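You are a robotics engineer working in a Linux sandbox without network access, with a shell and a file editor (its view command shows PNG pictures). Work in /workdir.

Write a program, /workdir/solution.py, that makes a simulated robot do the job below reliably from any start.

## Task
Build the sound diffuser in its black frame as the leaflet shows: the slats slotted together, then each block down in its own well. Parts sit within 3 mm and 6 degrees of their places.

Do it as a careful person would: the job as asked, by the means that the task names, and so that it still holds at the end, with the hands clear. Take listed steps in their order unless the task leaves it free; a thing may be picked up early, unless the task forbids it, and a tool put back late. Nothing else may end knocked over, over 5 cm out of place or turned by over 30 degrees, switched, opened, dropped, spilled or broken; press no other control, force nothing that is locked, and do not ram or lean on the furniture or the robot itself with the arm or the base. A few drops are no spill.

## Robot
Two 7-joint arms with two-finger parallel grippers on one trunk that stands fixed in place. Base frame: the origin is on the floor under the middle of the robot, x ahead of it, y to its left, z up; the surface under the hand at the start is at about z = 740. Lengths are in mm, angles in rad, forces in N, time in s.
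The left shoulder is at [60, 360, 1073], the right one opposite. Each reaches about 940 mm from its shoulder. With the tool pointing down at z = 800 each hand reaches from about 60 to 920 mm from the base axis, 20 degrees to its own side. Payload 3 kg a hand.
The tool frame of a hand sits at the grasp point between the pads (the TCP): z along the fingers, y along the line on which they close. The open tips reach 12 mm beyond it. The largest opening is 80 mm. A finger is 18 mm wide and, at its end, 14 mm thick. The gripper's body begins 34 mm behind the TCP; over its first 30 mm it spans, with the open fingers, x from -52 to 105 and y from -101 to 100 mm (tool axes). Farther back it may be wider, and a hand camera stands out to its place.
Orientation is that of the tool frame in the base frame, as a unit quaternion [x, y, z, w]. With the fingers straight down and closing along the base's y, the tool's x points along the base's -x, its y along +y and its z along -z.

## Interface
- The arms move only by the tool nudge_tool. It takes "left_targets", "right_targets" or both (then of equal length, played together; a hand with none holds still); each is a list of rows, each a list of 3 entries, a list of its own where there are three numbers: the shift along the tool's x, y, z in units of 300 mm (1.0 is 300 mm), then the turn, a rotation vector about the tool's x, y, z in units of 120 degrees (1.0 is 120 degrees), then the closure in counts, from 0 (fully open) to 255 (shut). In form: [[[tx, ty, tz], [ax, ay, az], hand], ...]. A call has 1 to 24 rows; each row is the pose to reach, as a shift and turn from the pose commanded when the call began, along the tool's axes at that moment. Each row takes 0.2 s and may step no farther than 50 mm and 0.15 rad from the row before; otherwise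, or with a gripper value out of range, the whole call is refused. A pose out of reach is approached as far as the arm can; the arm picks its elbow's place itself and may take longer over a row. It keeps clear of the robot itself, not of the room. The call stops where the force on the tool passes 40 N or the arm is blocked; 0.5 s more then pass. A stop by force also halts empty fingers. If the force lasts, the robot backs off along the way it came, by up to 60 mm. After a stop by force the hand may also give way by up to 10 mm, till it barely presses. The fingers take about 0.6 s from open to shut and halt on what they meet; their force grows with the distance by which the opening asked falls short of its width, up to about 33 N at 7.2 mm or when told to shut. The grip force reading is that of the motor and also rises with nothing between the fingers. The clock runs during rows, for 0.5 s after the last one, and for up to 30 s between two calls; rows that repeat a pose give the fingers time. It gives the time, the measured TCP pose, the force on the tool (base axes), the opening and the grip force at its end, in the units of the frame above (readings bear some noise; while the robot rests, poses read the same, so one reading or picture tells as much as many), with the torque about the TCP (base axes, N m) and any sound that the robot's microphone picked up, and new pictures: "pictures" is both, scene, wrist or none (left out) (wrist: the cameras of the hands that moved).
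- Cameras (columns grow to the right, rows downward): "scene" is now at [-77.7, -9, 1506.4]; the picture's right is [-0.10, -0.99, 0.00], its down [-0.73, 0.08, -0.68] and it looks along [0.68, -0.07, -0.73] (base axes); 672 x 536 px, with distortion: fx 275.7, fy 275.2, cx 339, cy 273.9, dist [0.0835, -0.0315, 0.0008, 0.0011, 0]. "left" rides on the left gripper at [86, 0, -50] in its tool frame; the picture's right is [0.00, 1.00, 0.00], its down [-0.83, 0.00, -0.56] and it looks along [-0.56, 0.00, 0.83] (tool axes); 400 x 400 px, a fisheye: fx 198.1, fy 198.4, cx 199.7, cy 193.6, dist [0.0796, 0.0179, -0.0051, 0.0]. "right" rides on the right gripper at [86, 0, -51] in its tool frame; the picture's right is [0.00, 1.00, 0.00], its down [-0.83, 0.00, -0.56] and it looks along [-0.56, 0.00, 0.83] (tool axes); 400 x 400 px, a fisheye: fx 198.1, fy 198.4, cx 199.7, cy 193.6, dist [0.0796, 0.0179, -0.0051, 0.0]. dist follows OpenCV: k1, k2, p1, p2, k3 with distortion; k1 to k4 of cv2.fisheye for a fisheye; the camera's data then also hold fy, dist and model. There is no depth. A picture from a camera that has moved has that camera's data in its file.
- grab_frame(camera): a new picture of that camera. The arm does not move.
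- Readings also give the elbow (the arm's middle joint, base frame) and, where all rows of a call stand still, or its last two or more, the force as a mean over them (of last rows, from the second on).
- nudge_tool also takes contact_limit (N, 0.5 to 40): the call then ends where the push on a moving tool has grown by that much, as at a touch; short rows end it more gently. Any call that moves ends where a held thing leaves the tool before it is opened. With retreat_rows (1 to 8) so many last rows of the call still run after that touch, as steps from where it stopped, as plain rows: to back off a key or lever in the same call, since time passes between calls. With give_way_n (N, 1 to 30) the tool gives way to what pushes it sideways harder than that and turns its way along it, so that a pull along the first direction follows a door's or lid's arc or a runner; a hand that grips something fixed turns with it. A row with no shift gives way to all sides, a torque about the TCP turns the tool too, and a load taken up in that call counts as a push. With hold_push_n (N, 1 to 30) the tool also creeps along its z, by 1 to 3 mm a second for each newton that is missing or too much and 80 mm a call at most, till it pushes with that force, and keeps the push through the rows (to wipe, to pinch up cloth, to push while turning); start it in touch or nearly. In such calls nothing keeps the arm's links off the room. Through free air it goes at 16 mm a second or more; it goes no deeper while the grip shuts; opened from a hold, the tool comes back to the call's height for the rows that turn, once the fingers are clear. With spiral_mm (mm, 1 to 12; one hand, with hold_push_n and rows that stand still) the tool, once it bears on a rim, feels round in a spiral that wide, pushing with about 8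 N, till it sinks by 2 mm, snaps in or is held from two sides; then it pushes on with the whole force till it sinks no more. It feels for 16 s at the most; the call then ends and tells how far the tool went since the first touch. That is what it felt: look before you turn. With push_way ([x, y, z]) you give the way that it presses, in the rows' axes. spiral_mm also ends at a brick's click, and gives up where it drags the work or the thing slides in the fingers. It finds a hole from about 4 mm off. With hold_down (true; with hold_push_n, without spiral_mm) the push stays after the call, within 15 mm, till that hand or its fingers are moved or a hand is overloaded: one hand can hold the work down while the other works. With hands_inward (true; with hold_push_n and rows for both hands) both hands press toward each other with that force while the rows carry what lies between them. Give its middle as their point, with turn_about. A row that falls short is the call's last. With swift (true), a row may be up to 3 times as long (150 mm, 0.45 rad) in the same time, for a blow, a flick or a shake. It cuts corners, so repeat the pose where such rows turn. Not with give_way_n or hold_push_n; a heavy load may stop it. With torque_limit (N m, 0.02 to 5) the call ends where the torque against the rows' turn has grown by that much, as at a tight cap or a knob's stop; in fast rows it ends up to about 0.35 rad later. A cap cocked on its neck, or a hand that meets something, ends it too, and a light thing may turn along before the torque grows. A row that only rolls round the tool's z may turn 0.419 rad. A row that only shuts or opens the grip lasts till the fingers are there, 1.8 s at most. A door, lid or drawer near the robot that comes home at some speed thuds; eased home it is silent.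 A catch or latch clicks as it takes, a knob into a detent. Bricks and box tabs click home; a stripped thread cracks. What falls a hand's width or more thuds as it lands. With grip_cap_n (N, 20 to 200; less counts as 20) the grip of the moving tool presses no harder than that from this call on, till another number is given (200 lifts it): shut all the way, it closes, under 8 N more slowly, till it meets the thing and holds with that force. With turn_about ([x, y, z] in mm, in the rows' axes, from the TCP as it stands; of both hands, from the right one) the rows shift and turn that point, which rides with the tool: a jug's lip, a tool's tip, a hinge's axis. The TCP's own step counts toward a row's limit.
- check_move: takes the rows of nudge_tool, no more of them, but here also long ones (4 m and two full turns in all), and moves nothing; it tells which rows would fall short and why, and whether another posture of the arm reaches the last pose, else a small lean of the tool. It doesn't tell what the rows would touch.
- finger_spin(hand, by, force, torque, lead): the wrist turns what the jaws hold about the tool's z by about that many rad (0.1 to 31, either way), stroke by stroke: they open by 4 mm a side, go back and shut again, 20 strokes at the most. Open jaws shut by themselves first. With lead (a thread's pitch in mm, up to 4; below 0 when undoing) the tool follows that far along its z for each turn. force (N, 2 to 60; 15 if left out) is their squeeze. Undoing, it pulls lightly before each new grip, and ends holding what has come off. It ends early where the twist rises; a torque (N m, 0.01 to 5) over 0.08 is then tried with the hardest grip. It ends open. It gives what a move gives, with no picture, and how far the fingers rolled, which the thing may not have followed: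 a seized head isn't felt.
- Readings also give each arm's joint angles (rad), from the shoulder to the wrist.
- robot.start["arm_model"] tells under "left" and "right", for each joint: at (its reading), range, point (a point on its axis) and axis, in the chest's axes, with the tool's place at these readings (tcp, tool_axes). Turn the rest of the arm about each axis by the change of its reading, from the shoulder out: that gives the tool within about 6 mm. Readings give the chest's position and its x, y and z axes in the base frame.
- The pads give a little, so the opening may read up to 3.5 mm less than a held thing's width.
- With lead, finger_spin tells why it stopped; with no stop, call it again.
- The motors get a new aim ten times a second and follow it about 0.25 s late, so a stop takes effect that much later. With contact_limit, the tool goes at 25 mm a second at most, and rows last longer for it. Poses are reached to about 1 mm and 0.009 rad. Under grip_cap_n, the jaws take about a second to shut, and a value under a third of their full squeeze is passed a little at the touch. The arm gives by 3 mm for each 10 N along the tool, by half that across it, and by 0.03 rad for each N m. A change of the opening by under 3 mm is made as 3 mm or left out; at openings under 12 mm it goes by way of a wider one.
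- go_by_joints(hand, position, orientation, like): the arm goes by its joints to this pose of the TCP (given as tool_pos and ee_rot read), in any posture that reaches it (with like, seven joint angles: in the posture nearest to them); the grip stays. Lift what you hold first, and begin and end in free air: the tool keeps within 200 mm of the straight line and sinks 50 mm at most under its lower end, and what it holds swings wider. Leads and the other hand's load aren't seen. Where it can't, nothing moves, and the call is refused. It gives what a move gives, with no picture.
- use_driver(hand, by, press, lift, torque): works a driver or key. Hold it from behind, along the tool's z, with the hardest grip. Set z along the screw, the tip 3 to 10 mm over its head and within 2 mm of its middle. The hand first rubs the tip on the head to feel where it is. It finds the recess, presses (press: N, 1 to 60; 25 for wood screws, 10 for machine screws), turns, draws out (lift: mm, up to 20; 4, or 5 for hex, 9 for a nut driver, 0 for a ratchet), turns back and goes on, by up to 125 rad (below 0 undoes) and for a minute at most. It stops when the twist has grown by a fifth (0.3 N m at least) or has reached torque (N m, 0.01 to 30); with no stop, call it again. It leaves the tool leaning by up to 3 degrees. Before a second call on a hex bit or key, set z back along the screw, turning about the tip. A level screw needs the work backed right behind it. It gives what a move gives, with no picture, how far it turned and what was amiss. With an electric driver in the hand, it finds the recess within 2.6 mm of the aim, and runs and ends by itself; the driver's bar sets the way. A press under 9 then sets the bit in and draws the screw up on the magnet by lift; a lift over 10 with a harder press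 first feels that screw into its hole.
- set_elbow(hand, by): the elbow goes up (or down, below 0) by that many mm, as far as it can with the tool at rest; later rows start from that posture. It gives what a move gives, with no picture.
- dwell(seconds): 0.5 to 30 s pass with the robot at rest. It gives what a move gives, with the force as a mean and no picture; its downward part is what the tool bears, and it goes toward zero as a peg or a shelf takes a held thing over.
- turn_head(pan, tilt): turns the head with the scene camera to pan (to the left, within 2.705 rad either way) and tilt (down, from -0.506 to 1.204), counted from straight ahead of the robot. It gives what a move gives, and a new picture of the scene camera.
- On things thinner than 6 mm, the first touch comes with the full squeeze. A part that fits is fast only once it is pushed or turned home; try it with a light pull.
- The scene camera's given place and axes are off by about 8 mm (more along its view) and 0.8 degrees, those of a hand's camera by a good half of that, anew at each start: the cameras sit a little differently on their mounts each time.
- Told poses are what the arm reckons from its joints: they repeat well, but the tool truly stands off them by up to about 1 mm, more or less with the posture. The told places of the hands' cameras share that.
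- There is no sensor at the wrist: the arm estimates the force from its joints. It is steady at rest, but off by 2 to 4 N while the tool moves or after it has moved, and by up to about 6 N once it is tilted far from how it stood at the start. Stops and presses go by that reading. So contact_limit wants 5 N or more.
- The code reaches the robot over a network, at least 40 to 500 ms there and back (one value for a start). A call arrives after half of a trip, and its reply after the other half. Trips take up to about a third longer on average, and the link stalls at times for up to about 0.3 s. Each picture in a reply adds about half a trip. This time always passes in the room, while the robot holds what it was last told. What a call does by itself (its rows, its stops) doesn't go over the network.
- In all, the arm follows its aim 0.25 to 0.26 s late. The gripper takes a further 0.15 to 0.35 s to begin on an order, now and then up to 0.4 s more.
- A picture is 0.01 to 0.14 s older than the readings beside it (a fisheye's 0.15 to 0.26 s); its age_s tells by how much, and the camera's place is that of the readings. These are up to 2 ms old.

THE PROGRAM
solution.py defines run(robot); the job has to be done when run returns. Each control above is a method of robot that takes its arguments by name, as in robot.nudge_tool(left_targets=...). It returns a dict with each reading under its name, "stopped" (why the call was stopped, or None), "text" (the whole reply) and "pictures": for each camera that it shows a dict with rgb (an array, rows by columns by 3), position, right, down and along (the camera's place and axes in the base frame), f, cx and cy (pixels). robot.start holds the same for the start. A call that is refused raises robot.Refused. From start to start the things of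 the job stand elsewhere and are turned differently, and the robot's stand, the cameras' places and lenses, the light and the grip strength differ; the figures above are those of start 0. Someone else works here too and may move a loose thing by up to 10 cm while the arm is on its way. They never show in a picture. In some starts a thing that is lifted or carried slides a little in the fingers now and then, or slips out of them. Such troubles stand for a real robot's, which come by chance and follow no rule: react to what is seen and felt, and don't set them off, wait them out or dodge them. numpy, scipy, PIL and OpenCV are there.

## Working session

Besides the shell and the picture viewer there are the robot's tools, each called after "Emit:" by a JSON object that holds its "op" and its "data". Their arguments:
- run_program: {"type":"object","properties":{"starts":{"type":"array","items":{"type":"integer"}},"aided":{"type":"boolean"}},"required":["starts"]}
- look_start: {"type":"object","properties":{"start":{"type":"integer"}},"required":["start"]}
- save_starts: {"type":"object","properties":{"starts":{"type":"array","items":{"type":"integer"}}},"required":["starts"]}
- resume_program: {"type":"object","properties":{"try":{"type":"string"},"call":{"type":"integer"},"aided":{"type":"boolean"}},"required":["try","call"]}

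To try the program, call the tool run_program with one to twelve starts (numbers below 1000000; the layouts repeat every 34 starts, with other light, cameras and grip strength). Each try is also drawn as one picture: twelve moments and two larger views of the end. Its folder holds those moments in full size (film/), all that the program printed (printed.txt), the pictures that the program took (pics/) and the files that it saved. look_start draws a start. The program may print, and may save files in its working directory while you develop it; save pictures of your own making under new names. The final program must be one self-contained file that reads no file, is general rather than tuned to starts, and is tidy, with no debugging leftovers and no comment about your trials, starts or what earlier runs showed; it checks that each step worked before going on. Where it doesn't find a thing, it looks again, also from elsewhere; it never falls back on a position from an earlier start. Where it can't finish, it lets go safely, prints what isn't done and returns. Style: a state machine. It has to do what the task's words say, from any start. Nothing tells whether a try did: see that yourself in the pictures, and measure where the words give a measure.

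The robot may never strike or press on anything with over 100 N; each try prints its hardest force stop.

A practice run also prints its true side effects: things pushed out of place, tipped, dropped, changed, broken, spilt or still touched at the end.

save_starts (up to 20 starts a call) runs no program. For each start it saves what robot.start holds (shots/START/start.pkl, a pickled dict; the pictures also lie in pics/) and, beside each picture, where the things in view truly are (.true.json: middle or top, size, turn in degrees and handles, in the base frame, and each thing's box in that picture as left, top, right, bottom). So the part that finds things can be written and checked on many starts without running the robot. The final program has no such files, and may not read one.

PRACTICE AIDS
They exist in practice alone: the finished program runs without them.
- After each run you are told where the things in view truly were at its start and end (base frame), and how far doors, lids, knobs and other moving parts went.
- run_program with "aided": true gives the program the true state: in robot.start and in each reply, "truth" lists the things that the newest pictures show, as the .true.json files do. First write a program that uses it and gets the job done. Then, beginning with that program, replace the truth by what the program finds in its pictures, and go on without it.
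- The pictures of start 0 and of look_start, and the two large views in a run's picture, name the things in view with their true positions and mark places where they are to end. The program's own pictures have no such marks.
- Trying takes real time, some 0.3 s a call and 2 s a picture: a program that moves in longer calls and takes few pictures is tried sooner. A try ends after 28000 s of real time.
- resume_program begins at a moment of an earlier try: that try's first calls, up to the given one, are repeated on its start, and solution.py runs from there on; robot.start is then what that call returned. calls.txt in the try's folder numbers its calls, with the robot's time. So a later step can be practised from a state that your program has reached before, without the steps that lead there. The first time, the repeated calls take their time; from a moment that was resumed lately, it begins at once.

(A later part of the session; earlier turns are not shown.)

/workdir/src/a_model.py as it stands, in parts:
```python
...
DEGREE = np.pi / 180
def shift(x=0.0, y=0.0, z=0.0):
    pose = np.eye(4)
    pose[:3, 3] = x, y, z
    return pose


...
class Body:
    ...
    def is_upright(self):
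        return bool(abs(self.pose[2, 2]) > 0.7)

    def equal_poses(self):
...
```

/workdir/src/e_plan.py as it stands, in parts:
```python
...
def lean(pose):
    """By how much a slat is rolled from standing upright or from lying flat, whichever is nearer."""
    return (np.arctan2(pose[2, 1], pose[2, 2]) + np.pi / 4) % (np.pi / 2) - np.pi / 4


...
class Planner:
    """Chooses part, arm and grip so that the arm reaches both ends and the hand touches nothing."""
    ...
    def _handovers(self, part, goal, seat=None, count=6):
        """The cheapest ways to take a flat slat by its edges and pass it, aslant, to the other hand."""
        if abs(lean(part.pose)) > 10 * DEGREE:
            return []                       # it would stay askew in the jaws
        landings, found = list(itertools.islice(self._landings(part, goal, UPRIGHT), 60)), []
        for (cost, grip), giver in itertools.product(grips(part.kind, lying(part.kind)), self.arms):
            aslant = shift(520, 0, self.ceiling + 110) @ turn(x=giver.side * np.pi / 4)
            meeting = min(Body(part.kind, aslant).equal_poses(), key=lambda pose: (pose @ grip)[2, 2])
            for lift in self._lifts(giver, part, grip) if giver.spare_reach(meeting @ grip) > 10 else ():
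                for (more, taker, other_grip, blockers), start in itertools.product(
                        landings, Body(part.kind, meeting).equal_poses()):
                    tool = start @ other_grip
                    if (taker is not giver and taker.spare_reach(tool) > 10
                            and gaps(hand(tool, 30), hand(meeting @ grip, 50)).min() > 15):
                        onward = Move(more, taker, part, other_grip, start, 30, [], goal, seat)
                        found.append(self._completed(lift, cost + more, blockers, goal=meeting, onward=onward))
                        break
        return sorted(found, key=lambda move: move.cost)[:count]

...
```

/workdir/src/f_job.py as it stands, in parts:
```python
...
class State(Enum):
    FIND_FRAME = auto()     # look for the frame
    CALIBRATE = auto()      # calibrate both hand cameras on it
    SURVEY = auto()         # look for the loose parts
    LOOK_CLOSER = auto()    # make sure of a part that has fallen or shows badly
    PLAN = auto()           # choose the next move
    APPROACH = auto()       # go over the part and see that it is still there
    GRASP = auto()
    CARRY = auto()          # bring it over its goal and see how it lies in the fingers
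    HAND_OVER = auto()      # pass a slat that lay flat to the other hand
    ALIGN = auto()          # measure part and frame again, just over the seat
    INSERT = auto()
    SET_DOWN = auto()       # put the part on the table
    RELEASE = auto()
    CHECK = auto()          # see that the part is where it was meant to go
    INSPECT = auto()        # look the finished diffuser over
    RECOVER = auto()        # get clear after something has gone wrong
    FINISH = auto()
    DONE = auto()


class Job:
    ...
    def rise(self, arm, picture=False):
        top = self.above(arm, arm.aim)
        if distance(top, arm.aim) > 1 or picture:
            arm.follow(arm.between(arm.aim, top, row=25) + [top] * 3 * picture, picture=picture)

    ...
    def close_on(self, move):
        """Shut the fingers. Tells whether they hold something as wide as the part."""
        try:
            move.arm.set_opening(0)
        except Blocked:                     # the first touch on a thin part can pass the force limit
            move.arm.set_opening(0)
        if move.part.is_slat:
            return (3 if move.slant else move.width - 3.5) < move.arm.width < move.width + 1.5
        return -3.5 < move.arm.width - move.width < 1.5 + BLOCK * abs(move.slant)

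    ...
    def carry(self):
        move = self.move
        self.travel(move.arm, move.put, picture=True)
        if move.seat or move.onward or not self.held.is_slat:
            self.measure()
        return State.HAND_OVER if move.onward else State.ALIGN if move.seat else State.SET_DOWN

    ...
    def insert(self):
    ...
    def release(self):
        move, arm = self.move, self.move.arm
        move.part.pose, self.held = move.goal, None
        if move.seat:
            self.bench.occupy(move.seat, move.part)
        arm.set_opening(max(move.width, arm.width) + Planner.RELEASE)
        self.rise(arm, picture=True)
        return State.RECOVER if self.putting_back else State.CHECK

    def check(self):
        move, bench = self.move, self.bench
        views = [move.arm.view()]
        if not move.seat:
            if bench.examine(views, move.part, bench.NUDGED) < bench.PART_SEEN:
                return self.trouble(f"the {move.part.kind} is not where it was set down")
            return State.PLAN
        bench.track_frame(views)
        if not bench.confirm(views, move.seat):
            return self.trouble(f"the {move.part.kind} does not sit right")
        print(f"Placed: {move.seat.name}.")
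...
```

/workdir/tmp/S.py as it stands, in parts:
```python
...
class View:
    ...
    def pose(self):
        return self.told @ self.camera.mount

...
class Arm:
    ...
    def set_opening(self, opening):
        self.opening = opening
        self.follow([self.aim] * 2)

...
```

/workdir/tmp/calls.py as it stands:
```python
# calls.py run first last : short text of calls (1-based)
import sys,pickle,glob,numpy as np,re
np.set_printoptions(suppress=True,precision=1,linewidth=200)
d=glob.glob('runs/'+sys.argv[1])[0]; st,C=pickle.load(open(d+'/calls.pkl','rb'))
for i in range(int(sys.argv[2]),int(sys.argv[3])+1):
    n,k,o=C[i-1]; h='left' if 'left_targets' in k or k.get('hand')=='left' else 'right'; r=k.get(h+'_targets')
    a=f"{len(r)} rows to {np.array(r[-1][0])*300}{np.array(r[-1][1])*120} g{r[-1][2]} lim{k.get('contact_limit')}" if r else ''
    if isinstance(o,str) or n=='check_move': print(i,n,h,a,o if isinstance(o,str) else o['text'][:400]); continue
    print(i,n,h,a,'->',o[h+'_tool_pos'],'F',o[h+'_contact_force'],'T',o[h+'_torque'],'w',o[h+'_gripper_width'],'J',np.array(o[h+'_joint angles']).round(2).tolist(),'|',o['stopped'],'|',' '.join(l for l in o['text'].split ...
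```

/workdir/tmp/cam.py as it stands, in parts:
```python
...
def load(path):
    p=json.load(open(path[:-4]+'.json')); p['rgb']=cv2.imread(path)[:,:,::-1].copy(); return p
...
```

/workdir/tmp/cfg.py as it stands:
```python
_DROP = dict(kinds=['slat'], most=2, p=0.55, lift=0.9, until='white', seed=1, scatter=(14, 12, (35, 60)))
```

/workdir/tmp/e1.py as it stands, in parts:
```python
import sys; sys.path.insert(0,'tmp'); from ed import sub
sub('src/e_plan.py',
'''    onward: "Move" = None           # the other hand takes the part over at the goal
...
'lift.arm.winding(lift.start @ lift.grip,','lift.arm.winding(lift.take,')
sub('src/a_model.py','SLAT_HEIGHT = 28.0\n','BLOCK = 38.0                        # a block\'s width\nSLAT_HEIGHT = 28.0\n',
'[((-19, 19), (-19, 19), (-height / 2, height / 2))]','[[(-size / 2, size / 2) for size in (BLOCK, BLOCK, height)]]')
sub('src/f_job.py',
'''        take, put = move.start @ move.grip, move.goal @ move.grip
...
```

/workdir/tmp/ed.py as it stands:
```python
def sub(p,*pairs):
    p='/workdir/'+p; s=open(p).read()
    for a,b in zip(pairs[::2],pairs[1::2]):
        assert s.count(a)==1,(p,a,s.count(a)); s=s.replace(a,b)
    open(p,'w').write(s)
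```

Emit:
{"op": "run_program", "data": {"starts": [42,39]}}

```text
start 42: the program ran to its end; ended at 479 s after 178 calls; force stops 0; side effects: none; picture: runs/015_start42/film.png
truly, at the start (base frame, mm): long slat middle [784.0, 255.0, 758.0], turned -90.0 degrees; long slat middle [820.0, 255.0, 758.0], turned -90.0 degrees; short slat middle [640.0, 255.0, 758.0], turned -90.0 degrees; short slat middle [676.0, 255.0, 758.0], turned -90.0 degrees; short slat middle [712.0, 255.0, 758.0], turned -90.0 degrees; short slat middle [748.0, 255.0, 758.0], turned -90.0 degrees; white wooden block middle [655.0, -375.0, 766.0], turned -90.0 degrees; white wooden block middle [514.0, -180.0, 762.0], turned -166.0 degrees; white wooden block middle [509.0, -245.0, 762.0], turned -114.0 degrees; white wooden block middle [725.0, -375.0, 766.0], turned -90.0 degrees; orange wooden block middle [725.0, -305.0, 776.0], turned -90.0 degrees; orange wooden block middle [725.0, -235.0, 776.0], turned -90.0 degrees; orange wooden block middle [795.0, -375.0, 776.0], turned -90.0 degrees; orange wooden block middle [795.0, -305.0, 776.0], turned -90.0 degrees; green wooden block middle [795.0, -235.0, 786.0], turned -90.0 degrees; green wooden block middle [865.0, -375.0, 786.0], turned -90.0 degrees
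truly, at the end (base frame, mm): long slat middle [733.0, -40.0, 772.0], turned -90.0 degrees; long slat middle [688.0, -40.0, 772.0], turned -90.0 degrees; short slat middle [711.0, 27.0, 772.0], turned 0.0 degrees; short slat middle [711.0, -107.0, 772.0], turned -180.0 degrees; short slat middle [711.0, -63.0, 772.0], turned 0.0 degrees; short slat middle [711.0, -18.0, 772.0], turned 0.0 degrees; white wooden block middle [655.0, -375.0, 766.0], turned -90.0 degrees; white wooden block middle [514.0, -180.0, 762.0], turned -166.0 degrees; white wooden block middle [509.0, -245.0, 762.0], turned -114.0 degrees; white wooden block middle [725.0, -375.0, 766.0], turned -90.0 degrees; orange wooden block middle [725.0, -305.0, 776.0], turned -90.0 degrees; orange wooden block middle [725.0, -235.0, 776.0], turned -90.0 degrees; orange wooden block middle [795.0, -375.0, 776.0], turned -90.0 degrees; orange wooden block middle [795.0, -305.0, 776.0], turned -90.0 degrees; green wooden block middle [795.0, -235.0, 786.0], turned -90.0 degrees; green wooden block middle [865.0, -375.0, 786.0], turned -90.0 degrees
Trouble: the part has slipped from the fingers.
Not done: white block, row 1, column 2; white block, row 2, column 5; white block, row 3, column 1; white block, row 3, column 3; orange block, row 1, column 4; orange block, row 2, column 1; orange block, row 3, column 2; orange block, row 3, column 5; green block, row 1, column 1; green block, row 1, column 5; green block, row 2, column 4; brown block, row 1, column 3; brown block, row 2, column 2; brown block, row 3, column 4.

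start 39: the program ran to its end; ended at 617 s after 204 calls; force stops 0; side effects: none; picture: runs/015_start39/film.png
truly, at the start (base frame, mm): long slat middle [684.0, 355.0, 758.0], turned -90.0 degrees; long slat middle [720.0, 355.0, 758.0], turned -90.0 degrees; short slat middle [540.0, 355.0, 758.0], turned -90.0 degrees; short slat middle [576.0, 355.0, 758.0], turned -90.0 degrees; short slat middle [612.0, 355.0, 758.0], turned -90.0 degrees; short slat middle [648.0, 355.0, 758.0], turned -90.0 degrees; white wooden block middle [555.0, -275.0, 766.0], turned -90.0 degrees; white wooden block middle [483.0, -85.0, 762.0], turned 4.0 degrees; white wooden block middle [402.0, -139.0, 762.0], turned 99.0 degrees; white wooden block middle [625.0, -275.0, 766.0], turned -90.0 degrees; orange wooden block middle [625.0, -205.0, 776.0], turned -90.0 degrees; orange wooden block middle [625.0, -135.0, 776.0], turned -90.0 degrees; orange wooden block middle [695.0, -275.0, 776.0], turned -90.0 degrees; orange wooden block middle [695.0, -205.0, 776.0], turned -90.0 degrees; green wooden block middle [695.0, -135.0, 786.0], turned -90.0 degrees; green wooden block middle [765.0, -275.0, 786.0], turned -90.0 degrees
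truly, at the end (base frame, mm): long slat middle [588.0, 60.0, 772.0], turned -90.0 degrees; long slat middle [633.0, 60.0, 772.0], turned -90.0 degrees; short slat middle [610.0, 128.0, 772.0], turned 180.0 degrees; short slat middle [610.0, 83.0, 772.0], turned 180.0 degrees; short slat middle [610.0, 38.0, 772.0], turned 0.0 degrees; short slat middle [610.0, -7.0, 772.0], turned 180.0 degrees; white wooden block middle [555.0, -275.0, 766.0], turned -90.0 degrees; white wooden block middle [483.0, -85.0, 762.0], turned 4.0 degrees; white wooden block middle [402.0, -139.0, 762.0], turned 99.0 degrees; white wooden block middle [625.0, -275.0, 766.0], turned -90.0 degrees; orange wooden block middle [625.0, -205.0, 776.0], turned -90.0 degrees; orange wooden block middle [625.0, -135.0, 776.0], turned -90.0 degrees; orange wooden block middle [695.0, -275.0, 776.0], turned -90.0 degrees; orange wooden block middle [695.0, -205.0, 776.0], turned -90.0 degrees; green wooden block middle [695.0, -135.0, 786.0], turned -90.0 degrees; green wooden block middle [765.0, -275.0, 786.0], turned -90.0 degrees
Trouble: the part has slipped from the fingers.
Trouble: the part has slipped from the fingers.
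Trouble: the part has slipped from the fingers.
Not done: white block, row 1, column 2; white block, row 2, column 5; white block, row 3, column 1; white block, row 3, column 3; orange block, row 1, column 4; orange block, row 2, column 1; orange block, row 3, column 2; orange block, row 3, column 5; green block, row 1, column 1; green block, row 1, column 5; green block, row 2, column 4; brown block, row 1, column 3; brown block, row 2, column 2; brown block, row 3, column 4.
```

```bash
cd /workdir && python3 tmp/brief.py runs/015_start42; python3 tmp/brief.py runs/015_start39; cat tmp/brief.py
```

```text
runs/015_start42
 f.85 SURVEY f.77 miss{}
#20 L aside brn l-20 y0: e.93 g.73(1,4,-1deg) e.9
#33 L long slat r 1 l-10 y180: e.94 g.80 f.83 g.80 f.81 end[ 0.4 -0.6 -0.4] f.88 e.93
#50 L long slat r 2 l-0 y180: e.89 g.86 f.87 g.87 f.84 end[ 0. -0.4 -0. ] f.85 e.78
#67 L short slat c 1 l-0 y0: e.77 g.73 f.89 g.85 f.85 end[-0.5 0.2 -0.5] f.87 e.87
#85 L short slat c 2 l-0 y180: e.77 DROP [682.6, 256.2, 812.6] 
   #90 !!! TROUBLE the part has slipped from the fingers SURVEY f.82 miss{short slat: 1} J0.9+short slat [692. 253.9 754.9][90. -0. 92.] 0.90
#105 L short slat c 2 l-0 y0: e.73 g.64 f.89 g.80 f.84 end[ 0.2 0. -0.2] f.89 e.89
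#123 L short slat c 3 l-5 y0: e.93 g.63 f.89 g.75 f.79 end[ 0.9 -0.2 0. ] f.89 e.93
#141 L handover short slat l0 y180 o55: e.89 w27.0 g.73 g.81 f.86 g.84 f.87 end[-0.2 -0. 0.7] f.87 e.8
#173 R white r 1 c 2 l-10 y0:
runs/015_start39
 f.92 SURVEY f.82 miss{}
#20 L aside brn l-0 y0: e.93 g.89 e.91
#32 L long slat r 1 l-0 y180: e.92 DROP [697.1, 355.4, 815.4] 
   #37 !!! TROUBLE the part has slipped from the fingers SURVEY f.77 miss{long slat: 1} J0.77+long slat [697. 353.6 751.3][-62.4 0.2 90.2] 0.77
#52 L long slat r 1 l-0 y180: e.9 g.82 f.79 g.85 f.81 end[ 0.3 -0.7 -1.4] f.86 e.79
#69 L aside long slat l0 y0 o10: e.87 
   #71 !!! TROUBLE the part has slipped from the fingers SURVEY f.82 miss{long slat: 1} J0.9+long slat [696.7 353.7 757. ][-0. 0. 90.2] 0.90
#89 L long slat r 2 l-0 y180: e.92 DROP [688.3, 355.5, 808.5] 
   #94 !!! TROUBLE the part has slipped from the fingers SURVEY f.82 miss{long slat: 1} J0.9+long slat [683. 355.2 757. ][ 0.1 0. 90.1] 0.90
#109 L long slat r 2 l-0 y180: e.94 g.84 f.87 g.88 f.84 end[ 0.5 -0.4 -0.8] f.87 e.83
#126 L short slat c 1 l-0 y180: e.8 g.75(3,-0,0deg) f.83 g.76 f.76 end[ 0.6 -0.4 0.3] f.87 e.73
#144 L short slat c 2 l-0 y180: e.8 g.75(3,-0,0deg) f.87 g.70 f.78 end[ 0.2 -0.3 1.4] f.9 e.83
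#162 L short slat c 3 l-0 y0: e.8 g.71(4,0,0deg) f.89 g.79 f.79 end[0.1 0.4 0.2] f.89 e.86
#180 L short slat c 4 l-0 y180: e.82 g.75 f.87 g.74 f.81 end[-0.8 0.4 0.7] f.85 e.9
#198 R white r 1 c 2 l-0 y0:
import sys,re
for d in sys.argv[1:]:
    out=[];cur=''
    for l in open(d+'/log.txt'):
        l=l.rstrip()
        if l.startswith('=='):
            m=re.match(r'== (\w+) (.*?) from (\[.*?\])(\[.*?\]) to (\[.*?\])(\[.*?\]) grip (\[.*?\])(\[.*?\])',l)
            g=[float(x) for x in m[8][1:-1].split()]; p=[float(x) for x in m[7][1:-1].split()]
            out.append(cur); cur=f"{call} {m[1][0].upper()} {m[2].replace('column','c').replace('row','r').replace(' block','').replace(', ',' ')} l{g[1]:.0f} y{g[2]:.0f}"+(f" o{abs(p[0])+abs(p[1]):.0f}" if abs(p[0])+abs(p[1])>1 else '')+':'
        elif l.startswith('#'): call=l.split()[0]; st=l.split()[-1]; cur+=' SURVEY' if st=='SURVEY' else ' INSPECT' if st=='INSPECT' else ''
        elif l.startswith('   examine'): cur+=' e'+re.search(r' (\d\.\d+) moved',l)[1][1:]
        elif l.startswith('   grip'):
            v=[float(x) for x in re.findall(r'-?\d+\.\d*',l)]; cur+=f' g{v[0]:.2f}'.replace('0.','.')+(f'({v[1]:.0f},{v[3]:.0f},{v[5]:.0f}deg)' if max(abs(v[1]),abs(v[3]),abs(v[5]))>2.5 else '')
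        elif l.startswith('   frame'): cur+=' f'+l.split()[1][1:]
        elif l.startswith('   end at'): cur+=' end'+re.sub(r' +',' ',re.search(r'\[.*?\]',l)[0])
        elif l.startswith('!!!'): cur+=' \n   '+call+' '+l[:150]
        elif l.startswith('      missing'): cur+=' miss'+l[14:].replace(' block','').replace("'",'')
        elif l.startswith('   judged'): cur+=' J'+l.split()[1]+('+'+re.sub(r' +',' ',l.split("['")[1].split("']")[0]) if "']" in l else '-')
        elif l.startswith('   DROP'): cur+=' DROP'+l[24:]
        elif l.startswith('   width') and float(l.split()[1])>8 and 'slat' in cur: cur+=' w'+l.split()[1]
        elif l.startswith('   check'): cur+=' chk'
        elif l.startswith('REFUSED'): cur+=' '+l[:200]
    out.append(cur); print(d); print('\n'.join(out))
```

```bash
cd /workdir && python3 tmp/calls.py 015_start39 69 75 | cut -c1-330 | sed 's/J \[[^]]*\]//'; python3 - <<'E'
import pickle
st,C=pickle.load(open('/workdir/runs/015_start39/calls.pkl','rb'))
for i in range(69,75):
    print(i,C[i][2].get('time_s'),C[i][2].get('left_gripper_force'),C[i][2].get('stopped'))
E
```

```text
69 nudge_tool left 7 rows to [  0.4   0.7 -94.2][0. 0. 0.] g207 limNone -> [632.6, 58.8, 881.5] F [2.4, 0.2, 2.0] T [0.0, 0.17, 0.11] w 15.2  | None | left joints allow a turn about the tool's z of: [3.142, -3.665]
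70 check_move left 8 rows to [ 380.9 -243.1  128.8][   0.4    0.6 -180. ] g207 limNone every row is in reach
71 nudge_tool left 11 rows to [295.3  64.3   2.1][ 0.4 -0.4 -0.2] g105 limNone -> [697.1, 354.0, 881.6] F [2.2, 1.7, 0.4] T [-0.23, 0.1, 0.03] w 47.2  | None | left joints allow a turn about the tool's z of: [2.618, -4.189]
72 nudge_tool left 1 rows to [-0.4  0.1  0.1][-0.1 -0.1  0.1] g105 limNone -> [697.3, 353.0, 881.6] F [2.7, 1.0, 0.8] T [-0.14, 0.14, 0.06] w 47.2  | None | left joints allow a turn about the tool's z of: [2.618, -4.189]
73 nudge_tool left 5 rows to [  0.3   0.  134.1][0. 0. 0.] g105 lim6 -> [697.8, 352.9, 756.3] F [1.9, 0.7, 0.9] T [0.05, 0.23, 0.2] w 47.2  | stopped in row 5 (left hand): the force on the tool changed by as much as was asked; the commanded pose now lies on the row's line, as far alo
74 nudge_tool left 1 rows to [-0.  -0.  -0.8][ 0. -0.  0.] g105 limNone -> [697.8, 352.9, 756.3] F [2.2, 0.6, 0.6] T [0.05, 0.25, 0.19] w 47.2  | None | left joints allow a turn about the tool's z of: [2.618, -4.189]
75 nudge_tool left 2 rows to [0. 0. 0.][0. 0. 0.] g255 limNone -> [697.2, 353.6, 756.5] F [2.6, 0.0, 1.4] T [0.06, 0.11, 0.13] w 5.1  | stopped in row 2 (left hand): the held thing left the tool; the commanded pose is now the measured one | left joints allow a turn about the tool's z
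69 None None None
70 230.3 0.0 None
71 231.3 0.1 None
72 237.6 0.1 stopped in row 5 (left hand): the force on the tool changed by as much as was asked; the commanded pose now lies on the row's line, as far along as the tool got
73 238.5 0.0 None
74 239.8 2.3 stopped in row 2 (left hand): the held thing left the tool; the commanded pose is now the measured one
```

```bash
cd /workdir && python3 - <<'E'
import sys; sys.path.insert(0,'tmp')
from ed import sub
sub('src/a_model.py',
'''        return bool(abs(self.pose[2, 2]) > 0.7)
''','''        return bool(self.pose[2, 2] > 0.7 or (self.pose[2, 2] < -0.7 and not self.is_slat))
''')
sub('src/e_plan.py',
'''    """By how much a slat is rolled from standing upright or from lying flat, whichever is nearer."""
    return (np.arctan2(pose[2, 1], pose[2, 2]) + np.pi / 4) % (np.pi / 2) - np.pi / 4
''','''    """By how much a slat is rolled from standing upright or, once it has fallen, from lying flat."""
    roll = np.arctan2(pose[2, 1], pose[2, 2])
    return roll if pose[2, 2] > 0.7 else roll - np.copysign(np.pi / 2, roll)


def is_propped(part, pose):
    """Has a slat fallen without coming to lie flat? Then closing jaws may stand it up, either edge on top."""
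    return part.is_slat and pose[2, 2] <= 0.7 and abs(lean(pose)) > 10 * DEGREE
''',
'''        if abs(lean(part.pose)) > 10 * DEGREE:
            return []                       # it would stay askew in the jaws
''','''        if is_propped(part, part.pose):
            return []
''')
sub('src/f_job.py',
'''    RELEASE = auto()
''','''    RELEASE = auto()
    TIP_OVER = auto()       # lay a slat flat that may stand on its head
''',
'''        except Blocked:                     # the first touch on a thin part can pass the force limit
''','''        except (Blocked, Dropped):          # a slat may jolt the hand, or turn between the jaws
''',
'''        if move.seat or move.onward or not self.held.is_slat:
''','''        if not is_propped(move.part, move.start):
''',
'''        arm.set_opening(max(move.width, arm.width) + Planner.RELEASE)
        self.rise(arm, picture=True)
        return State.RECOVER if self.putting_back else State.CHECK
''','''        arm.set_opening(max(move.width, arm.width) + Planner.RELEASE)
        if is_propped(move.part, move.start):
            return State.TIP_OVER
        self.rise(arm, picture=True)
        return State.RECOVER if self.putting_back else State.CHECK

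    def tip_over(self):
        move, arm = self.move, self.move.arm
        if move.start[2, 2] < 0:
            arm.move(shift(z=15) @ arm.aim, shift(z=15) @ arm.aim @ shift(y=24), touch=8)
        self.bench.loose.remove(move.part)
        self.trouble_spot = move.goal[:2, 3]
        return State.RECOVER
''')
E
echo "_DROP = dict(kinds=['slat'], most=3, p=0.7, lift=0.9, until='white', seed=2, scatter=(12, 20, (30, 70)))" > tmp/cfg.py
sh tmp/build.sh; (timeout 560 python3 tmp/t16.py 3 30 > tmp/o1.txt 2>&1 &  timeout 560 python3 tmp/t16.py 4 30 > tmp/o2.txt 2>&1; wait); cat tmp/o1.txt tmp/o2.txt | wc -l; cat tmp/o1.txt tmp/o2.txt | grep  "[0-9][0-9]s !\|STUCK\|Error" | cut -c1-110
```

```text
1814 solution.py
60
23 (710, 10) l0 dx9 z15 th62 64s ! Llo Llo>s28w35 LloHo45 Lsh Lsh Lsh Lsh
28 (610, 10) l0 dx-14 z20 th-30 21s ! Llo Lbr> Lloo90s30w38 Lsh Lsh Lsh Lsh
5 (610, 60) l0 dx-20 z14 th27 19s ! Llo Lbr> Lloo90^ Lsh Lsh Lsh Lsh
4 (610, -40) s2 dx18 z12 th-40 82s ! Lsh Lsh Lsh Lshs-40w42
18 (610, -90) s2 dx18 z12 th-43 85s ! Lsh Lsh Lsh Lshs-43w43
```

Emit:
{"op": "run_program", "data": {"starts": [57,61,43,46,50,53]}}

```text
start 57: the program ran to its end; ended at 550 s after 121 calls; force stops 0; side effects: none; picture: runs/016_start57/film.png
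truly, at the start (base frame, mm): long slat middle [784.0, 305.0, 758.0], turned -90.0 degrees; long slat middle [820.0, 305.0, 758.0], turned -90.0 degrees; short slat middle [640.0, 305.0, 758.0], turned -90.0 degrees; short slat middle [676.0, 305.0, 758.0], turned -90.0 degrees; short slat middle [712.0, 305.0, 758.0], turned -90.0 degrees; short slat middle [748.0, 305.0, 758.0], turned -90.0 degrees; white wooden block middle [655.0, -325.0, 766.0], turned -90.0 degrees; white wooden block middle [577.0, -153.0, 762.0], turned 120.0 degrees; white wooden block middle [545.0, -233.0, 762.0], turned -86.0 degrees; white wooden block middle [725.0, -325.0, 766.0], turned -90.0 degrees; orange wooden block middle [725.0, -255.0, 776.0], turned -90.0 degrees; orange wooden block middle [725.0, -185.0, 776.0], turned -90.0 degrees; orange wooden block middle [795.0, -325.0, 776.0], turned -90.0 degrees; orange wooden block middle [795.0, -255.0, 776.0], turned -90.0 degrees; green wooden block middle [795.0, -185.0, 786.0], turned -90.0 degrees; green wooden block middle [865.0, -325.0, 786.0], turned -90.0 degrees
truly, at the end (base frame, mm): long slat middle [773.0, 309.0, 755.0], turned -82.0 degrees; long slat middle [816.0, 308.0, 755.0], turned -78.0 degrees; short slat middle [640.0, 305.0, 758.0], turned -90.0 degrees; short slat middle [676.0, 305.0, 758.0], turned -90.0 degrees; short slat middle [712.0, 305.0, 758.0], turned -90.0 degrees; short slat middle [747.0, 305.0, 758.0], turned -89.0 degrees; white wooden block middle [655.0, -325.0, 766.0], turned -90.0 degrees; white wooden block middle [577.0, -153.0, 762.0], turned 120.0 degrees; white wooden block middle [545.0, -233.0, 762.0], turned -86.0 degrees; white wooden block middle [725.0, -325.0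, 766.0], turned -90.0 degrees; orange wooden block middle [725.0, -255.0, 776.0], turned -90.0 degrees; orange wooden block middle [725.0, -185.0, 776.0], turned -90.0 degrees; orange wooden block middle [795.0, -325.0, 776.0], turned -90.0 degrees; orange wooden block middle [795.0, -255.0, 776.0], turned -90.0 degrees; green wooden block middle [795.0, -185.0, 786.0], turned -90.0 degrees; green wooden block middle [865.0, -325.0, 786.0], turned -90.0 degrees
Trouble: the part has slipped from the fingers.
Trouble: the part has slipped from the fingers.
Trouble: the part has slipped from the fingers.
Trouble: no way is seen to place a long slat.
Trouble: no way is seen to place a long slat.
Not done: long slat, row 1; long slat, row 2; short slat, column 1; short slat, column 2; short slat, column 3; short slat, column 4; white block, row 1, column 2; white block, row 2, column 5; white block, row 3, column 1; white block, row 3, column 3; orange block, row 1, column 4; orange block, row 2, column 1; orange block, row 3, column 2; orange block, row 3, column 5; green block, row 1, column 1; green block, row 1, column 5; green block, row 2, column 4; brown block, row 1, column 3; brown block, row 2, column 2; brown block, row 3, column 4.

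start 61: the program ran to its end; ended at 435 s after 110 calls; force stops 0; side effects: none; picture: runs/016_start61/film.png
truly, at the start (base frame, mm): long slat middle [784.0, 155.0, 758.0], turned -90.0 degrees; long slat middle [820.0, 155.0, 758.0], turned -90.0 degrees; short slat middle [640.0, 155.0, 758.0], turned -90.0 degrees; short slat middle [676.0, 155.0, 758.0], turned -90.0 degrees; short slat middle [712.0, 155.0, 758.0], turned -90.0 degrees; short slat middle [748.0, 155.0, 758.0], turned -90.0 degrees; white wooden block middle [658.0, -470.0, 766.0], turned -89.0 degrees; white wooden block middle [556.0, -269.0, 762.0], turned 93.0 degrees; white wooden block middle [543.0, -335.0, 762.0], turned 39.0 degrees; white wooden block middle [728.0, -469.0, 766.0], turned -89.0 degrees; orange wooden block middle [727.0, -399.0, 776.0], turned -89.0 degrees; orange wooden block middle [727.0, -329.0, 776.0], turned -89.0 degrees; orange wooden block middle [798.0, -469.0, 776.0], turned -89.0 degrees; orange wooden block middle [797.0, -399.0, 776.0], turned -89.0 degrees; green wooden block middle [797.0, -329.0, 786.0], turned -89.0 degrees; green wooden block middle [868.0, -468.0, 786.0], turned -89.0 degrees
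truly, at the end (base frame, mm): long slat middle [733.0, -140.0, 772.0], turned -90.0 degrees; long slat middle [850.0, 158.0, 746.0], turned -88.0 degrees; short slat middle [640.0, 156.0, 758.0], turned -90.0 degrees; short slat middle [676.0, 156.0, 758.0], turned -90.0 degrees; short slat middle [712.0, 156.0, 758.0], turned -90.0 degrees; short slat middle [748.0, 155.0, 758.0], turned -90.0 degrees; white wooden block middle [658.0, -470.0, 766.0], turned -89.0 degrees; white wooden block middle [556.0, -269.0, 762.0], turned 93.0 degrees; white wooden block middle [543.0, -335.0, 762.0], turned 39.0 degrees; white wooden block middle [728.0, -469.0, 766.0], turned -89.0 degrees; orange wooden block middle [727.0, -399.0, 776.0], turned -89.0 degrees; orange wooden block middle [727.0, -329.0, 776.0], turned -89.0 degrees; orange wooden block middle [798.0, -469.0, 776.0], turned -89.0 degrees; orange wooden block middle [797.0, -399.0, 776.0], turned -89.0 degrees; green wooden block middle [797.0, -329.0, 786.0], turned -89.0 degrees; green wooden block middle [868.0, -468.0, 786.0], turned -89.0 degrees
Trouble: the part has slipped from the fingers.
Trouble: the part has slipped from the fingers.
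Trouble: no way is seen to place a long slat.
Trouble: no way is seen to place a long slat.
Not done: long slat, row 2; short slat, column 1; short slat, column 2; short slat, column 3; short slat, column 4; white block, row 1, column 2; white block, row 2, column 5; white block, row 3, column 1; white block, row 3, column 3; orange block, row 1, column 4; orange block, row 2, column 1; orange block, row 3, column 2; orange block, row 3, column 5; green block, row 1, column 1; green block, row 1, column 5; green block, row 2, column 4; brown block, row 1, column 3; brown block, row 2, column 2; brown block, row 3, column 4.

start 43: the program ran to its end; ended at 1023 s after 356 calls; force stops 0; side effects: none; picture: runs/016_start43/film.png
truly, at the start (base frame, mm): long slat middle [684.0, 255.0, 758.0], turned -90.0 degrees; long slat middle [720.0, 255.0, 758.0], turned -90.0 degrees; short slat middle [540.0, 255.0, 758.0], turned -90.0 degrees; short slat middle [576.0, 255.0, 758.0], turned -90.0 degrees; short slat middle [612.0, 255.0, 758.0], turned -90.0 degrees; short slat middle [648.0, 255.0, 758.0], turned -90.0 degrees; white wooden block middle [565.0, -381.0, 766.0], turned -89.0 degrees; white wooden block middle [411.0, -226.0, 762.0], turned 142.0 degrees; white wooden block middle [577.0, -278.0, 766.0], turned -23.0 degrees; white wooden block middle [635.0, -380.0, 766.0], turned -89.0 degrees; orange wooden block middle [635.0, -310.0, 776.0], turned -89.0 degrees; orange wooden block middle [634.0, -240.0, 776.0], turned -89.0 degrees; orange wooden block middle [705.0, -380.0, 776.0], turned -89.0 degrees; orange wooden block middle [705.0, -310.0, 776.0], turned -89.0 degrees; green wooden block middle [704.0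, -240.0, 786.0], turned -89.0 degrees; green wooden block middle [775.0, -379.0, 786.0], turned -89.0 degrees
truly, at the end (base frame, mm): long slat middle [633.0, -41.0, 772.0], turned -90.0 degrees; long slat middle [588.0, -41.0, 772.0], turned -90.0 degrees; short slat middle [610.0, -108.0, 772.0], turned -180.0 degrees; short slat middle [610.0, 27.0, 772.0], turned 180.0 degrees; short slat middle [610.0, -18.0, 772.0], turned 180.0 degrees; short slat middle [610.0, -63.0, 772.0], turned 180.0 degrees; white wooden block middle [565.0, -381.0, 766.0], turned -89.0 degrees; white wooden block middle [411.0, -226.0, 762.0], turned 142.0 degrees; white wooden block middle [577.0, -278.0, 766.0], turned -23.0 degrees; white wooden block middle [635.0, -380.0, 766.0], turned -89.0 degrees; orange wooden block middle [635.0, -310.0, 776.0], turned -89.0 degrees; orange wooden block middle [634.0, -240.0, 776.0], turned -89.0 degrees; orange wooden block middle [705.0, -380.0, 776.0], turned -89.0 degrees; orange wooden block middle [705.0, -310.0, 776.0], turned -89.0 degrees; green wooden block middle [704.0, -240.0, 786.0], turned -89.0 degrees; green wooden block middle [775.0, -379.0, 786.0], turned -89.0 degrees
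Trouble: the part has slipped from the fingers.
Trouble: the part has slipped from the fingers.
Trouble: the part has slipped from the fingers.
Trouble: there is no room for the short slat.
Trouble: there is no room for the short slat.
Trouble: the left arm falls short.
Not done: white block, row 1, column 2; white block, row 2, column 5; white block, row 3, column 1; white block, row 3, column 3; orange block, row 1, column 4; orange block, row 2, column 1; orange block, row 3, column 2; orange block, row 3, column 5; green block, row 1, column 1; green block, row 1, column 5; green block, row 2, column 4; brown block, row 1, column 3; brown block, row 2, column 2; brown block, row 3, column 4.

start 46: the program ran to its end; ended at 828 s after 211 calls; force stops 0; side effects: none; picture: runs/016_start46/film.png
truly, at the start (base frame, mm): long slat middle [684.0, 155.0, 758.0], turned -90.0 degrees; long slat middle [720.0, 155.0, 758.0], turned -90.0 degrees; short slat middle [540.0, 155.0, 758.0], turned -90.0 degrees; short slat middle [576.0, 155.0, 758.0], turned -90.0 degrees; short slat middle [612.0, 155.0, 758.0], turned -90.0 degrees; short slat middle [648.0, 155.0, 758.0], turned -90.0 degrees; white wooden block middle [556.0, -470.0, 766.0], turned -88.0 degrees; white wooden block middle [477.0, -298.0, 762.0], turned -136.0 degrees; white wooden block middle [403.0, -400.0, 762.0], turned -42.0 degrees; white wooden block middle [626.0, -467.0, 766.0], turned -88.0 degrees; orange wooden block middle [624.0, -397.0, 776.0], turned -88.0 degrees; orange wooden block middle [622.0, -327.0, 776.0], turned -88.0 degrees; orange wooden block middle [696.0, -465.0, 776.0], turned -88.0 degrees; orange wooden block middle [694.0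, -395.0, 776.0], turned -88.0 degrees; green wooden block middle [692.0, -325.0, 786.0], turned -88.0 degrees; green wooden block middle [766.0, -463.0, 786.0], turned -88.0 degrees
truly, at the end (base frame, mm): 
Trouble: the part has slipped from the fingers.
Trouble: the part has slipped from the fingers.
Trouble: the part has slipped from the fingers.
Trouble: the part has slipped from the fingers.
Trouble: there is no room for the long slat.
Trouble: no way is seen to place a long slat.
Not done: long slat, row 2; short slat, column 1; short slat, column 2; short slat, column 3; short slat, column 4; white block, row 1, column 2; white block, row 2, column 5; white block, row 3, column 1; white block, row 3, column 3; orange block, row 1, column 4; orange block, row 2, column 1; orange block, row 3, column 2; orange block, row 3, column 5; green block, row 1, column 1; green block, row 1, column 5; green block, row 2, column 4; brown block, row 1, column 3; brown block, row 2, column 2; brown block, row 3, column 4.

start 50: the program ran to its end; ended at 1045 s after 259 calls; force stops 0; side effects: none; picture: runs/016_start50/film.png
truly, at the start (base frame, mm): long slat middle [684.0, 205.0, 758.0], turned -90.0 degrees; long slat middle [720.0, 205.0, 758.0], turned -90.0 degrees; short slat middle [540.0, 205.0, 758.0], turned -90.0 degrees; short slat middle [576.0, 205.0, 758.0], turned -90.0 degrees; short slat middle [612.0, 205.0, 758.0], turned -90.0 degrees; short slat middle [648.0, 205.0, 758.0], turned -90.0 degrees; white wooden block middle [561.0, -417.0, 766.0], turned -91.0 degrees; white wooden block middle [553.0, -317.0, 766.0], turned 37.0 degrees; white wooden block middle [475.0, -250.0, 762.0], turned -42.0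 degrees; white wooden block middle [631.0, -418.0, 766.0], turned -91.0 degrees; orange wooden block middle [632.0, -348.0, 776.0], turned -91.0 degrees; orange wooden block middle [633.0, -278.0, 776.0], turned -91.0 degrees; orange wooden block middle [701.0, -419.0, 776.0], turned -91.0 degrees; orange wooden block middle [702.0, -349.0, 776.0], turned -91.0 degrees; green wooden block middle [703.0, -279.0, 786.0], turned -91.0 degrees; green wooden block middle [771.0, -420.0, 786.0], turned -91.0 degrees
truly, at the end (base frame, mm): long slat middle [698.0, 204.0, 752.0], turned -90.0 degrees; long slat middle [720.0, 200.0, 755.0], turned -89.0 degrees; short slat middle [540.0, 205.0, 758.0], turned -90.0 degrees; short slat middle [576.0, 205.0, 758.0], turned -90.0 degrees; short slat middle [612.0, 205.0, 758.0], turned -90.0 degrees; short slat middle [648.0, 205.0, 758.0], turned -90.0 degrees; white wooden block middle [561.0, -417.0, 766.0], turned -91.0 degrees; white wooden block middle [553.0, -317.0, 766.0], turned 37.0 degrees; white wooden block middle [475.0, -250.0, 762.0], turned -42.0 degrees; white wooden block middle [631.0, -418.0, 766.0], turned -91.0 degrees; orange wooden block middle [632.0, -348.0, 776.0], turned -91.0 degrees; orange wooden block middle [633.0, -278.0, 776.0], turned -91.0 degrees; orange wooden block middle [701.0, -419.0, 776.0], turned -91.0 degrees; orange wooden block middle [702.0, -349.0, 776.0], turned -91.0 degrees; green wooden block middle [703.0, -279.0, 786.0], turned -91.0 degrees; green wooden block middle [771.0, -420.0, 786.0], turned -91.0 degrees
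Trouble: the part has slipped from the fingers.
Trouble: the part has slipped from the fingers.
Trouble: the part has slipped from the fingers.
Trouble: the fingers have met something near the long slat.
Trouble: the fingers have met something near the long slat.
Trouble: the fingers have met something near the long slat.
Trouble: the fingers have met something near the long slat.
Trouble: the fingers have met something near the long slat.
Trouble: the fingers have met something near the long slat.
Trouble: the fingers have met something near the long slat.
Trouble: the fingers have met something near the long slat.
Trouble: the fingers have met something near the long slat.
Not done: long slat, row 1; long slat, row 2; short slat, column 1; short slat, column 2; short slat, column 3; short slat, column 4; white block, row 1, column 2; white block, row 2, column 5; white block, row 3, column 1; white block, row 3, column 3; orange block, row 1, column 4; orange block, row 2, column 1; orange block, row 3, column 2; orange block, row 3, column 5; green block, row 1, column 1; green block, row 1, column 5; green block, row 2, column 4; brown block, row 1, column 3; brown block, row 2, column 2; brown block, row 3, column 4.

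start 53: the program ran to its end; ended at 993 s after 340 calls; force stops 0; side effects: none; picture: runs/016_start53/film.png
truly, at the start (base frame, mm): long slat middle [734.0, 255.0, 758.0], turned -90.0 degrees; long slat middle [770.0, 255.0, 758.0], turned -90.0 degrees; short slat middle [590.0, 255.0, 758.0], turned -90.0 degrees; short slat middle [626.0, 255.0, 758.0], turned -90.0 degrees; short slat middle [662.0, 255.0, 758.0], turned -90.0 degrees; short slat middle [698.0, 255.0, 758.0], turned -90.0 degrees; white wooden block middle [616.0, -365.0, 766.0], turned -89.0 degrees; white wooden block middle [426.0, -206.0, 762.0], turned -88.0 degrees; white wooden block middle [624.0, -299.0, 766.0], turned -177.0 degrees; white wooden block middle [686.0, -363.0, 766.0], turned -89.0 degrees; orange wooden block middle [684.0, -293.0, 776.0], turned -89.0 degrees; orange wooden block middle [683.0, -223.0, 776.0], turned -89.0 degrees; orange wooden block middle [756.0, -362.0, 776.0], turned -89.0 degrees; orange wooden block middle [754.0, -292.0, 776.0], turned -89.0 degrees; green wooden block middle [753.0, -222.0, 786.0], turned -89.0 degrees; green wooden block middle [826.0, -361.0, 786.0], turned -89.0 degrees
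truly, at the end (base frame, mm): long slat middle [637.0, -39.0, 772.0], turned -90.0 degrees; long slat middle [682.0, -39.0, 772.0], turned -90.0 degrees; short slat middle [659.0, 28.0, 772.0], turned 0.0 degrees; short slat middle [659.0, -16.0, 772.0], turned -180.0 degrees; short slat middle [660.0, -61.0, 772.0], turned -180.0 degrees; short slat middle [660.0, -106.0, 772.0], turned -180.0 degrees; white wooden block middle [616.0, -365.0, 766.0], turned -89.0 degrees; white wooden block middle [426.0, -206.0, 762.0], turned -88.0 degrees; white wooden block middle [624.0, -299.0, 766.0], turned -177.0 degrees; white wooden block middle [686.0, -363.0, 766.0], turned -89.0 degrees; orange wooden block middle [684.0, -293.0, 776.0], turned -89.0 degrees; orange wooden block middle [683.0, -223.0, 776.0], turned -89.0 degrees; orange wooden block middle [756.0, -362.0, 776.0], turned -89.0 degrees; orange wooden block middle [754.0, -292.0, 776.0], turned -89.0 degrees; green wooden block middle [753.0, -222.0, 786.0], turned -89.0 degrees; green wooden block middle [826.0, -361.0, 786.0], turned -89.0 degrees
Trouble: the part has slipped from the fingers.
Trouble: the fingers have missed the long slat.
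Trouble: the fingers have missed the long slat.
Trouble: the part has slipped from the fingers.
Trouble: the part has slipped from the fingers.
Not done: white block, row 1, column 2; white block, row 2, column 5; white block, row 3, column 1; white block, row 3, column 3; orange block, row 1, column 4; orange block, row 2, column 1; orange block, row 3, column 2; orange block, row 3, column 5; green block, row 1, column 1; green block, row 1, column 5; green block, row 2, column 4; brown block, row 1, column 3; brown block, row 2, column 2; brown block, row 3, column 4.
```

```bash
cd /workdir && for s in 57 61 43 46 50 53; do python3 tmp/brief.py runs/016_start$s | grep -v "end\[.*e\.[0-9]*$" | cut -c1-230; done
```

```text
runs/016_start57
 f.88 SURVEY f.73 miss{}
#19 L aside brn l-20 y0: e.93 g.77 e.93
#32 L long slat r 1 l-0 y180: e.83 DROP [773.1, 305.1, 831.9] 
   #37 !!! TROUBLE the part has slipped from the fingers SURVEY f.71 miss{long slat: 1} J0.92+long slat [780. 305.7 754.8][ 90. -0. 101.9] 0.92
#52 L long slat r 1 l-0 y180: e.92 DROP [821.0, 306.2, 810.3] 
   #57 !!! TROUBLE the part has slipped from the fingers SURVEY f.69 miss{long slat: 1} J0.75+long slat [804.9 308.7 759.2][-70.4 1.9 88.7] 0.75
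#72 L aside brn l-20 y0: e.93 g.77 e.93
#85 L handover long slat l0 y180 o100: e.77 w26.9 DROP [763.9, 391.7, 809.5] 
   #93 !!! TROUBLE the part has slipped from the fingers SURVEY f.7 miss{long slat: 2} J0.87+long slat [773.6 310.7 754.8][90. -0. 98.4] 0.87 J0.9+long slat [816.1 309.5 755.2][-90. -0. 101.8] 0.90 
   #110 !!! TROUBLE no way is seen to place a long slat SURVEY f.74 miss{} 
   #117 !!! TROUBLE no way is seen to place a long slat
runs/016_start61
 f.64 f.27 SURVEY f.76 miss{short slat: 1} J0.65+short slat [641. 155.2 756.7][ 0. -0. 89.8] 0.65
#21 L aside brn l-25 y0: e.93 g.90 e.93
#50 L long slat r 2 l-15 y180 o45: e.82 DROP [833.1, 198.9, 828.8] 
   #55 !!! TROUBLE the part has slipped from the fingers SURVEY f.78 miss{long slat: 1} J0.74+long slat [840.9 157. 750.7][-67.6 -0.1 91. ] 0.74
#71 L aside long slat l0 y0 o100: e.77 w26.6 DROP [834.4, 245.8, 824.9] 
   #77 !!! TROUBLE the part has slipped from the fingers SURVEY f.78 miss{long slat: 1, short slat: 1} J0.82+long slat [850.9 157.6 745.5][-90. -0. 91.7] 0.83 J0.86+short slat [677.6 155.7 756.8][ 0. -0. 89.7] 0.86 
   #94 !!! TROUBLE no way is seen to place a long slat SURVEY f.79 miss{short slat: 1} J0.23- J0.7+short slat [641.6 155.5 756.5][ 0. 0. 89.6] 0.70 
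   #106 !!! TROUBLE no way is seen to place a long slat
runs/016_start43
 f.92 f.34 SURVEY f.78 miss{short slat: 1} J0.71+short slat [539.2 254.7 757.1][ 0. 0. 89.9] 0.71
#21 L aside brn l-0 y0: e.93 g.90 e.93
#50 L long slat r 2 l-0 y180: e.9 DROP [729.9, 257.1, 829.4] 
   #55 !!! TROUBLE the part has slipped from the fingers SURVEY f.78 miss{long slat: 1} J0.89+long slat [748.3 255.4 745.1][86.4 -0.1 89.5] 0.91
#70 L aside brn l-0 y0: e.88 g.91 e.93
#82 L handover long slat l0 y180 o10: e.92 w26.7 DROP [757.0, 256.0, 824.8] 
   #90 !!! TROUBLE the part has slipped from the fingers SURVEY f.8 miss{long slat: 1} J0.94+long slat [745.4 255.4 745.9][90. -0. 88.4] 0.94
#137 L short slat c 1 l-0 y180: e.82 DROP [602.9, 43.5, 893.4] 
   #144 !!! TROUBLE the part has slipped from the fingers SURVEY f.87 miss{short slat: 1} J0.93+short slat [604.2 62.5 774.4][ 87.8 -12.1 96.2] 0.93
#162 R aside short slat l0 y0 o55: e.9 w27.0 g.39(4,-7,1deg) 
   #172 !!! TROUBLE there is no room for the short slat g.73(-6,-2,-1deg) SURVEY f.83 miss{}
#191 R aside short slat l0 y0 o55: e.9 w26.7 g.48(1,-7,-3deg) 
   #201 !!! TROUBLE there is no room for the short slat g.80 SURVEY f.83 miss{}
#220 R aside short slat l0 y0 o55: e.93 w27.0 g.47 e.89
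#291 R handover short slat l0 y0 o55: e.69 w26.7 g.72 
   #310 !!! TROUBLE the left arm falls short g.14 SURVEY f.88 miss{}
#350 R white r 1 c 2 l-0 y0:
runs/016_start46
 f.85 f.36 SURVEY f.83 miss{}
#20 L aside brn l-0 y0: e.93 g.90 e.93
#32 L long slat r 1 l-0 y180: e.86 DROP [679.3, 158.4, 826.6] 
   #37 !!! TROUBLE the part has slipped from the fingers SURVEY f.8 miss{long slat: 1} J0.83+long slat [668.5 158.6 751.2][53.4 -0.1 90.2] 0.83
#54 L long slat r 1 l-0 y180: e.88 DROP [676.9, 7.9, 894.8] 
   #59 !!! TROUBLE the part has slipped from the fingers SURVEY f.81 miss{long slat: 1} J0.89+long slat [705.9 64.1 761.9][-0.3 2.7 95.7] 0.89
#94 L aside short slat l-0 y180: e.8 g.50 e.85
#108 L aside long slat l0 y180 o10: e.75 w25.9 
   #114 !!! TROUBLE the part has slipped from the fingers SURVEY f.81 miss{long slat: 1} J0.83+long slat [668.2 158.8 751.3][54. -0.1 90.3] 0.83
#130 L aside long slat l0 y180 o10: e.77 w25.9 DROP [657.2, 151.8, 800.1] 
   #136 !!! TROUBLE the part has slipped from the fingers SURVEY f.84 miss{long slat: 1} J0.77+long slat [668.9 151. 751.7][-127.4 -0.3 90.3] 0.77
#152 L aside long slat l0 y0 o10: e.74 w25.7 
   #160 !!! TROUBLE there is no room for the long slat SURVEY f.85 miss{long slat: 1, short slat: 1} J0.06- J0.13- J0.15- J0.2- J0.07- SURVEY f.89 miss{long slat: 1, short slat: 1} J0.55+short slat [390.8 201.1 753. ][-0. 0. 90.3]
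   #206 !!! TROUBLE no way is seen to place a long slat
runs/016_start50
 f.93 f.33 f.29 SURVEY f.8 miss{}
#20 L aside brn l-0 y0: e.93 g.91 e.93
#32 L long slat r 1 l-0 y180: e.85 DROP [685.9, 203.9, 807.5] 
   #37 !!! TROUBLE the part has slipped from the fingers SURVEY f.76 miss{long slat: 1} J0.83+long slat [698.7 204.4 750.9][-63.3 -0. 90. ] 0.83
#52 L long slat r 1 l-0 y180: e.93 DROP [731.6, 202.3, 809.3] 
   #57 !!! TROUBLE the part has slipped from the fingers SURVEY f.77 miss{long slat: 1} J0.92+long slat [742.5 200.2 750.4][111.8 0.1 94.2] 0.92
#72 L aside brn l-0 y0: e.93 g.91 e.93
#84 L aside long slat l0 y-175 o101: e.91 w26.4 DROP [758.5, 114.8, 790.9] 
   #90 !!! TROUBLE the part has slipped from the fingers SURVEY f.78 miss{long slat: 1} J0.9+long slat [718.5 199.3 754.6][90. -0. 89.8] 0.90
#105 L aside long slat l0 y-10 o11: e.93 
   #108 !!! TROUBLE the fingers have met something near the long slat w47.5 SURVEY f.78 miss{}
#121 L aside long slat l0 y-10 o11: e.93 
   #124 !!! TROUBLE the fingers have met something near the long slat w47.5 SURVEY f.78 miss{}
#138 L aside long slat l0 y-10 o11: e.93 
   #141 !!! TROUBLE the fingers have met something near the long slat w47.5 SURVEY f.77 miss{}
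#154 L aside brn l-0 y0: e.93 g.91 e.93
#167 L aside long slat l0 y0 o55: e.94 
   #169 !!! TROUBLE the fingers have met something near the long slat w49.1 SURVEY f.79 miss{}
#182 L aside long slat l0 y0 o100: e.94 
   #185 !!! TROUBLE the fingers have met something near the long slat w48.0 SURVEY f.8 miss{}
#199 L aside long slat l0 y0 o55: e.86 
   #202 !!! TROUBLE the fingers have met something near the long slat w48.0 SURVEY f.8 miss{}
#215 L aside long slat l0 y0 o100: e.94 
   #218 !!! TROUBLE the fingers have met something near the long slat w48.0 SURVEY f.82 miss{}
#232 L aside long slat l0 y-5 o56: e.95 
   #235 !!! TROUBLE the fingers have met something near the long slat w48.0 SURVEY f.78 miss{}
#248 L aside long slat l0 y0 o100: e.94 
   #251 !!! TROUBLE the fingers have met something near the long slat w48.0
runs/016_start53
 f.86 f.33 f.3 SURVEY f.78 miss{}
#19 L aside brn l-10 y0: e.93 g.89 e.89
#31 L long slat r 1 l-0 y180: e.96 DROP [695.5, 34.5, 894.3] 
   #36 !!! TROUBLE the part has slipped from the fingers SURVEY f.77 miss{long slat: 1} J0.67+long slat [707.7 45.9 796.3][ 0.5 14.5 90.5] 0.67
#51 R long slat r 1 l5 y0 o90: e.71 
   #54 !!! TROUBLE the fingers have missed the long slat SURVEY f.83 miss{}
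#68 R long slat r 1 l-0 y0 o90: e.69 
   #71 !!! TROUBLE the fingers have missed the long slat SURVEY f.84 miss{}
#85 L aside long slat l-0 y180: e.67 g.74 e.58
#97 L long slat r 1 l-0 y180: e.68 DROP [431.7, 342.7, 801.2] 
   #102 !!! TROUBLE the part has slipped from the fingers SURVEY f.76 miss{long slat: 1} J0.64+long slat [437.6 385.4 744.3][106.6 -0.9 90.2] 0.64
#118 L long slat r 1 l-0 y180: e.78 DROP [772.5, 252.3, 820.6] 
   #123 !!! TROUBLE the part has slipped from the fingers SURVEY f.79 miss{long slat: 1} J0.86+long slat [789.3 251.7 750.4][-67.6 0. 90. ] 0.86
#140 L aside long slat l0 y180 o10: e.75 w26.6 SURVEY f.78 miss{long slat: 1} J0.75+long slat [441.8 382.7 741.8][90. 0. 90.1] 0.75
#167 L aside long slat l0 y0 o10: e.81 w26.2 SURVEY f.77 miss{long slat: 2} J0.72+long slat [724.2 503. 742. ][90. -0. 0.1] 0.72 J0.08- J0.65+long slat [441.8 382.6 741.5][90. -0. 90.1] 0.65
#333 R white r 1 c 2 l-0 y0:
```

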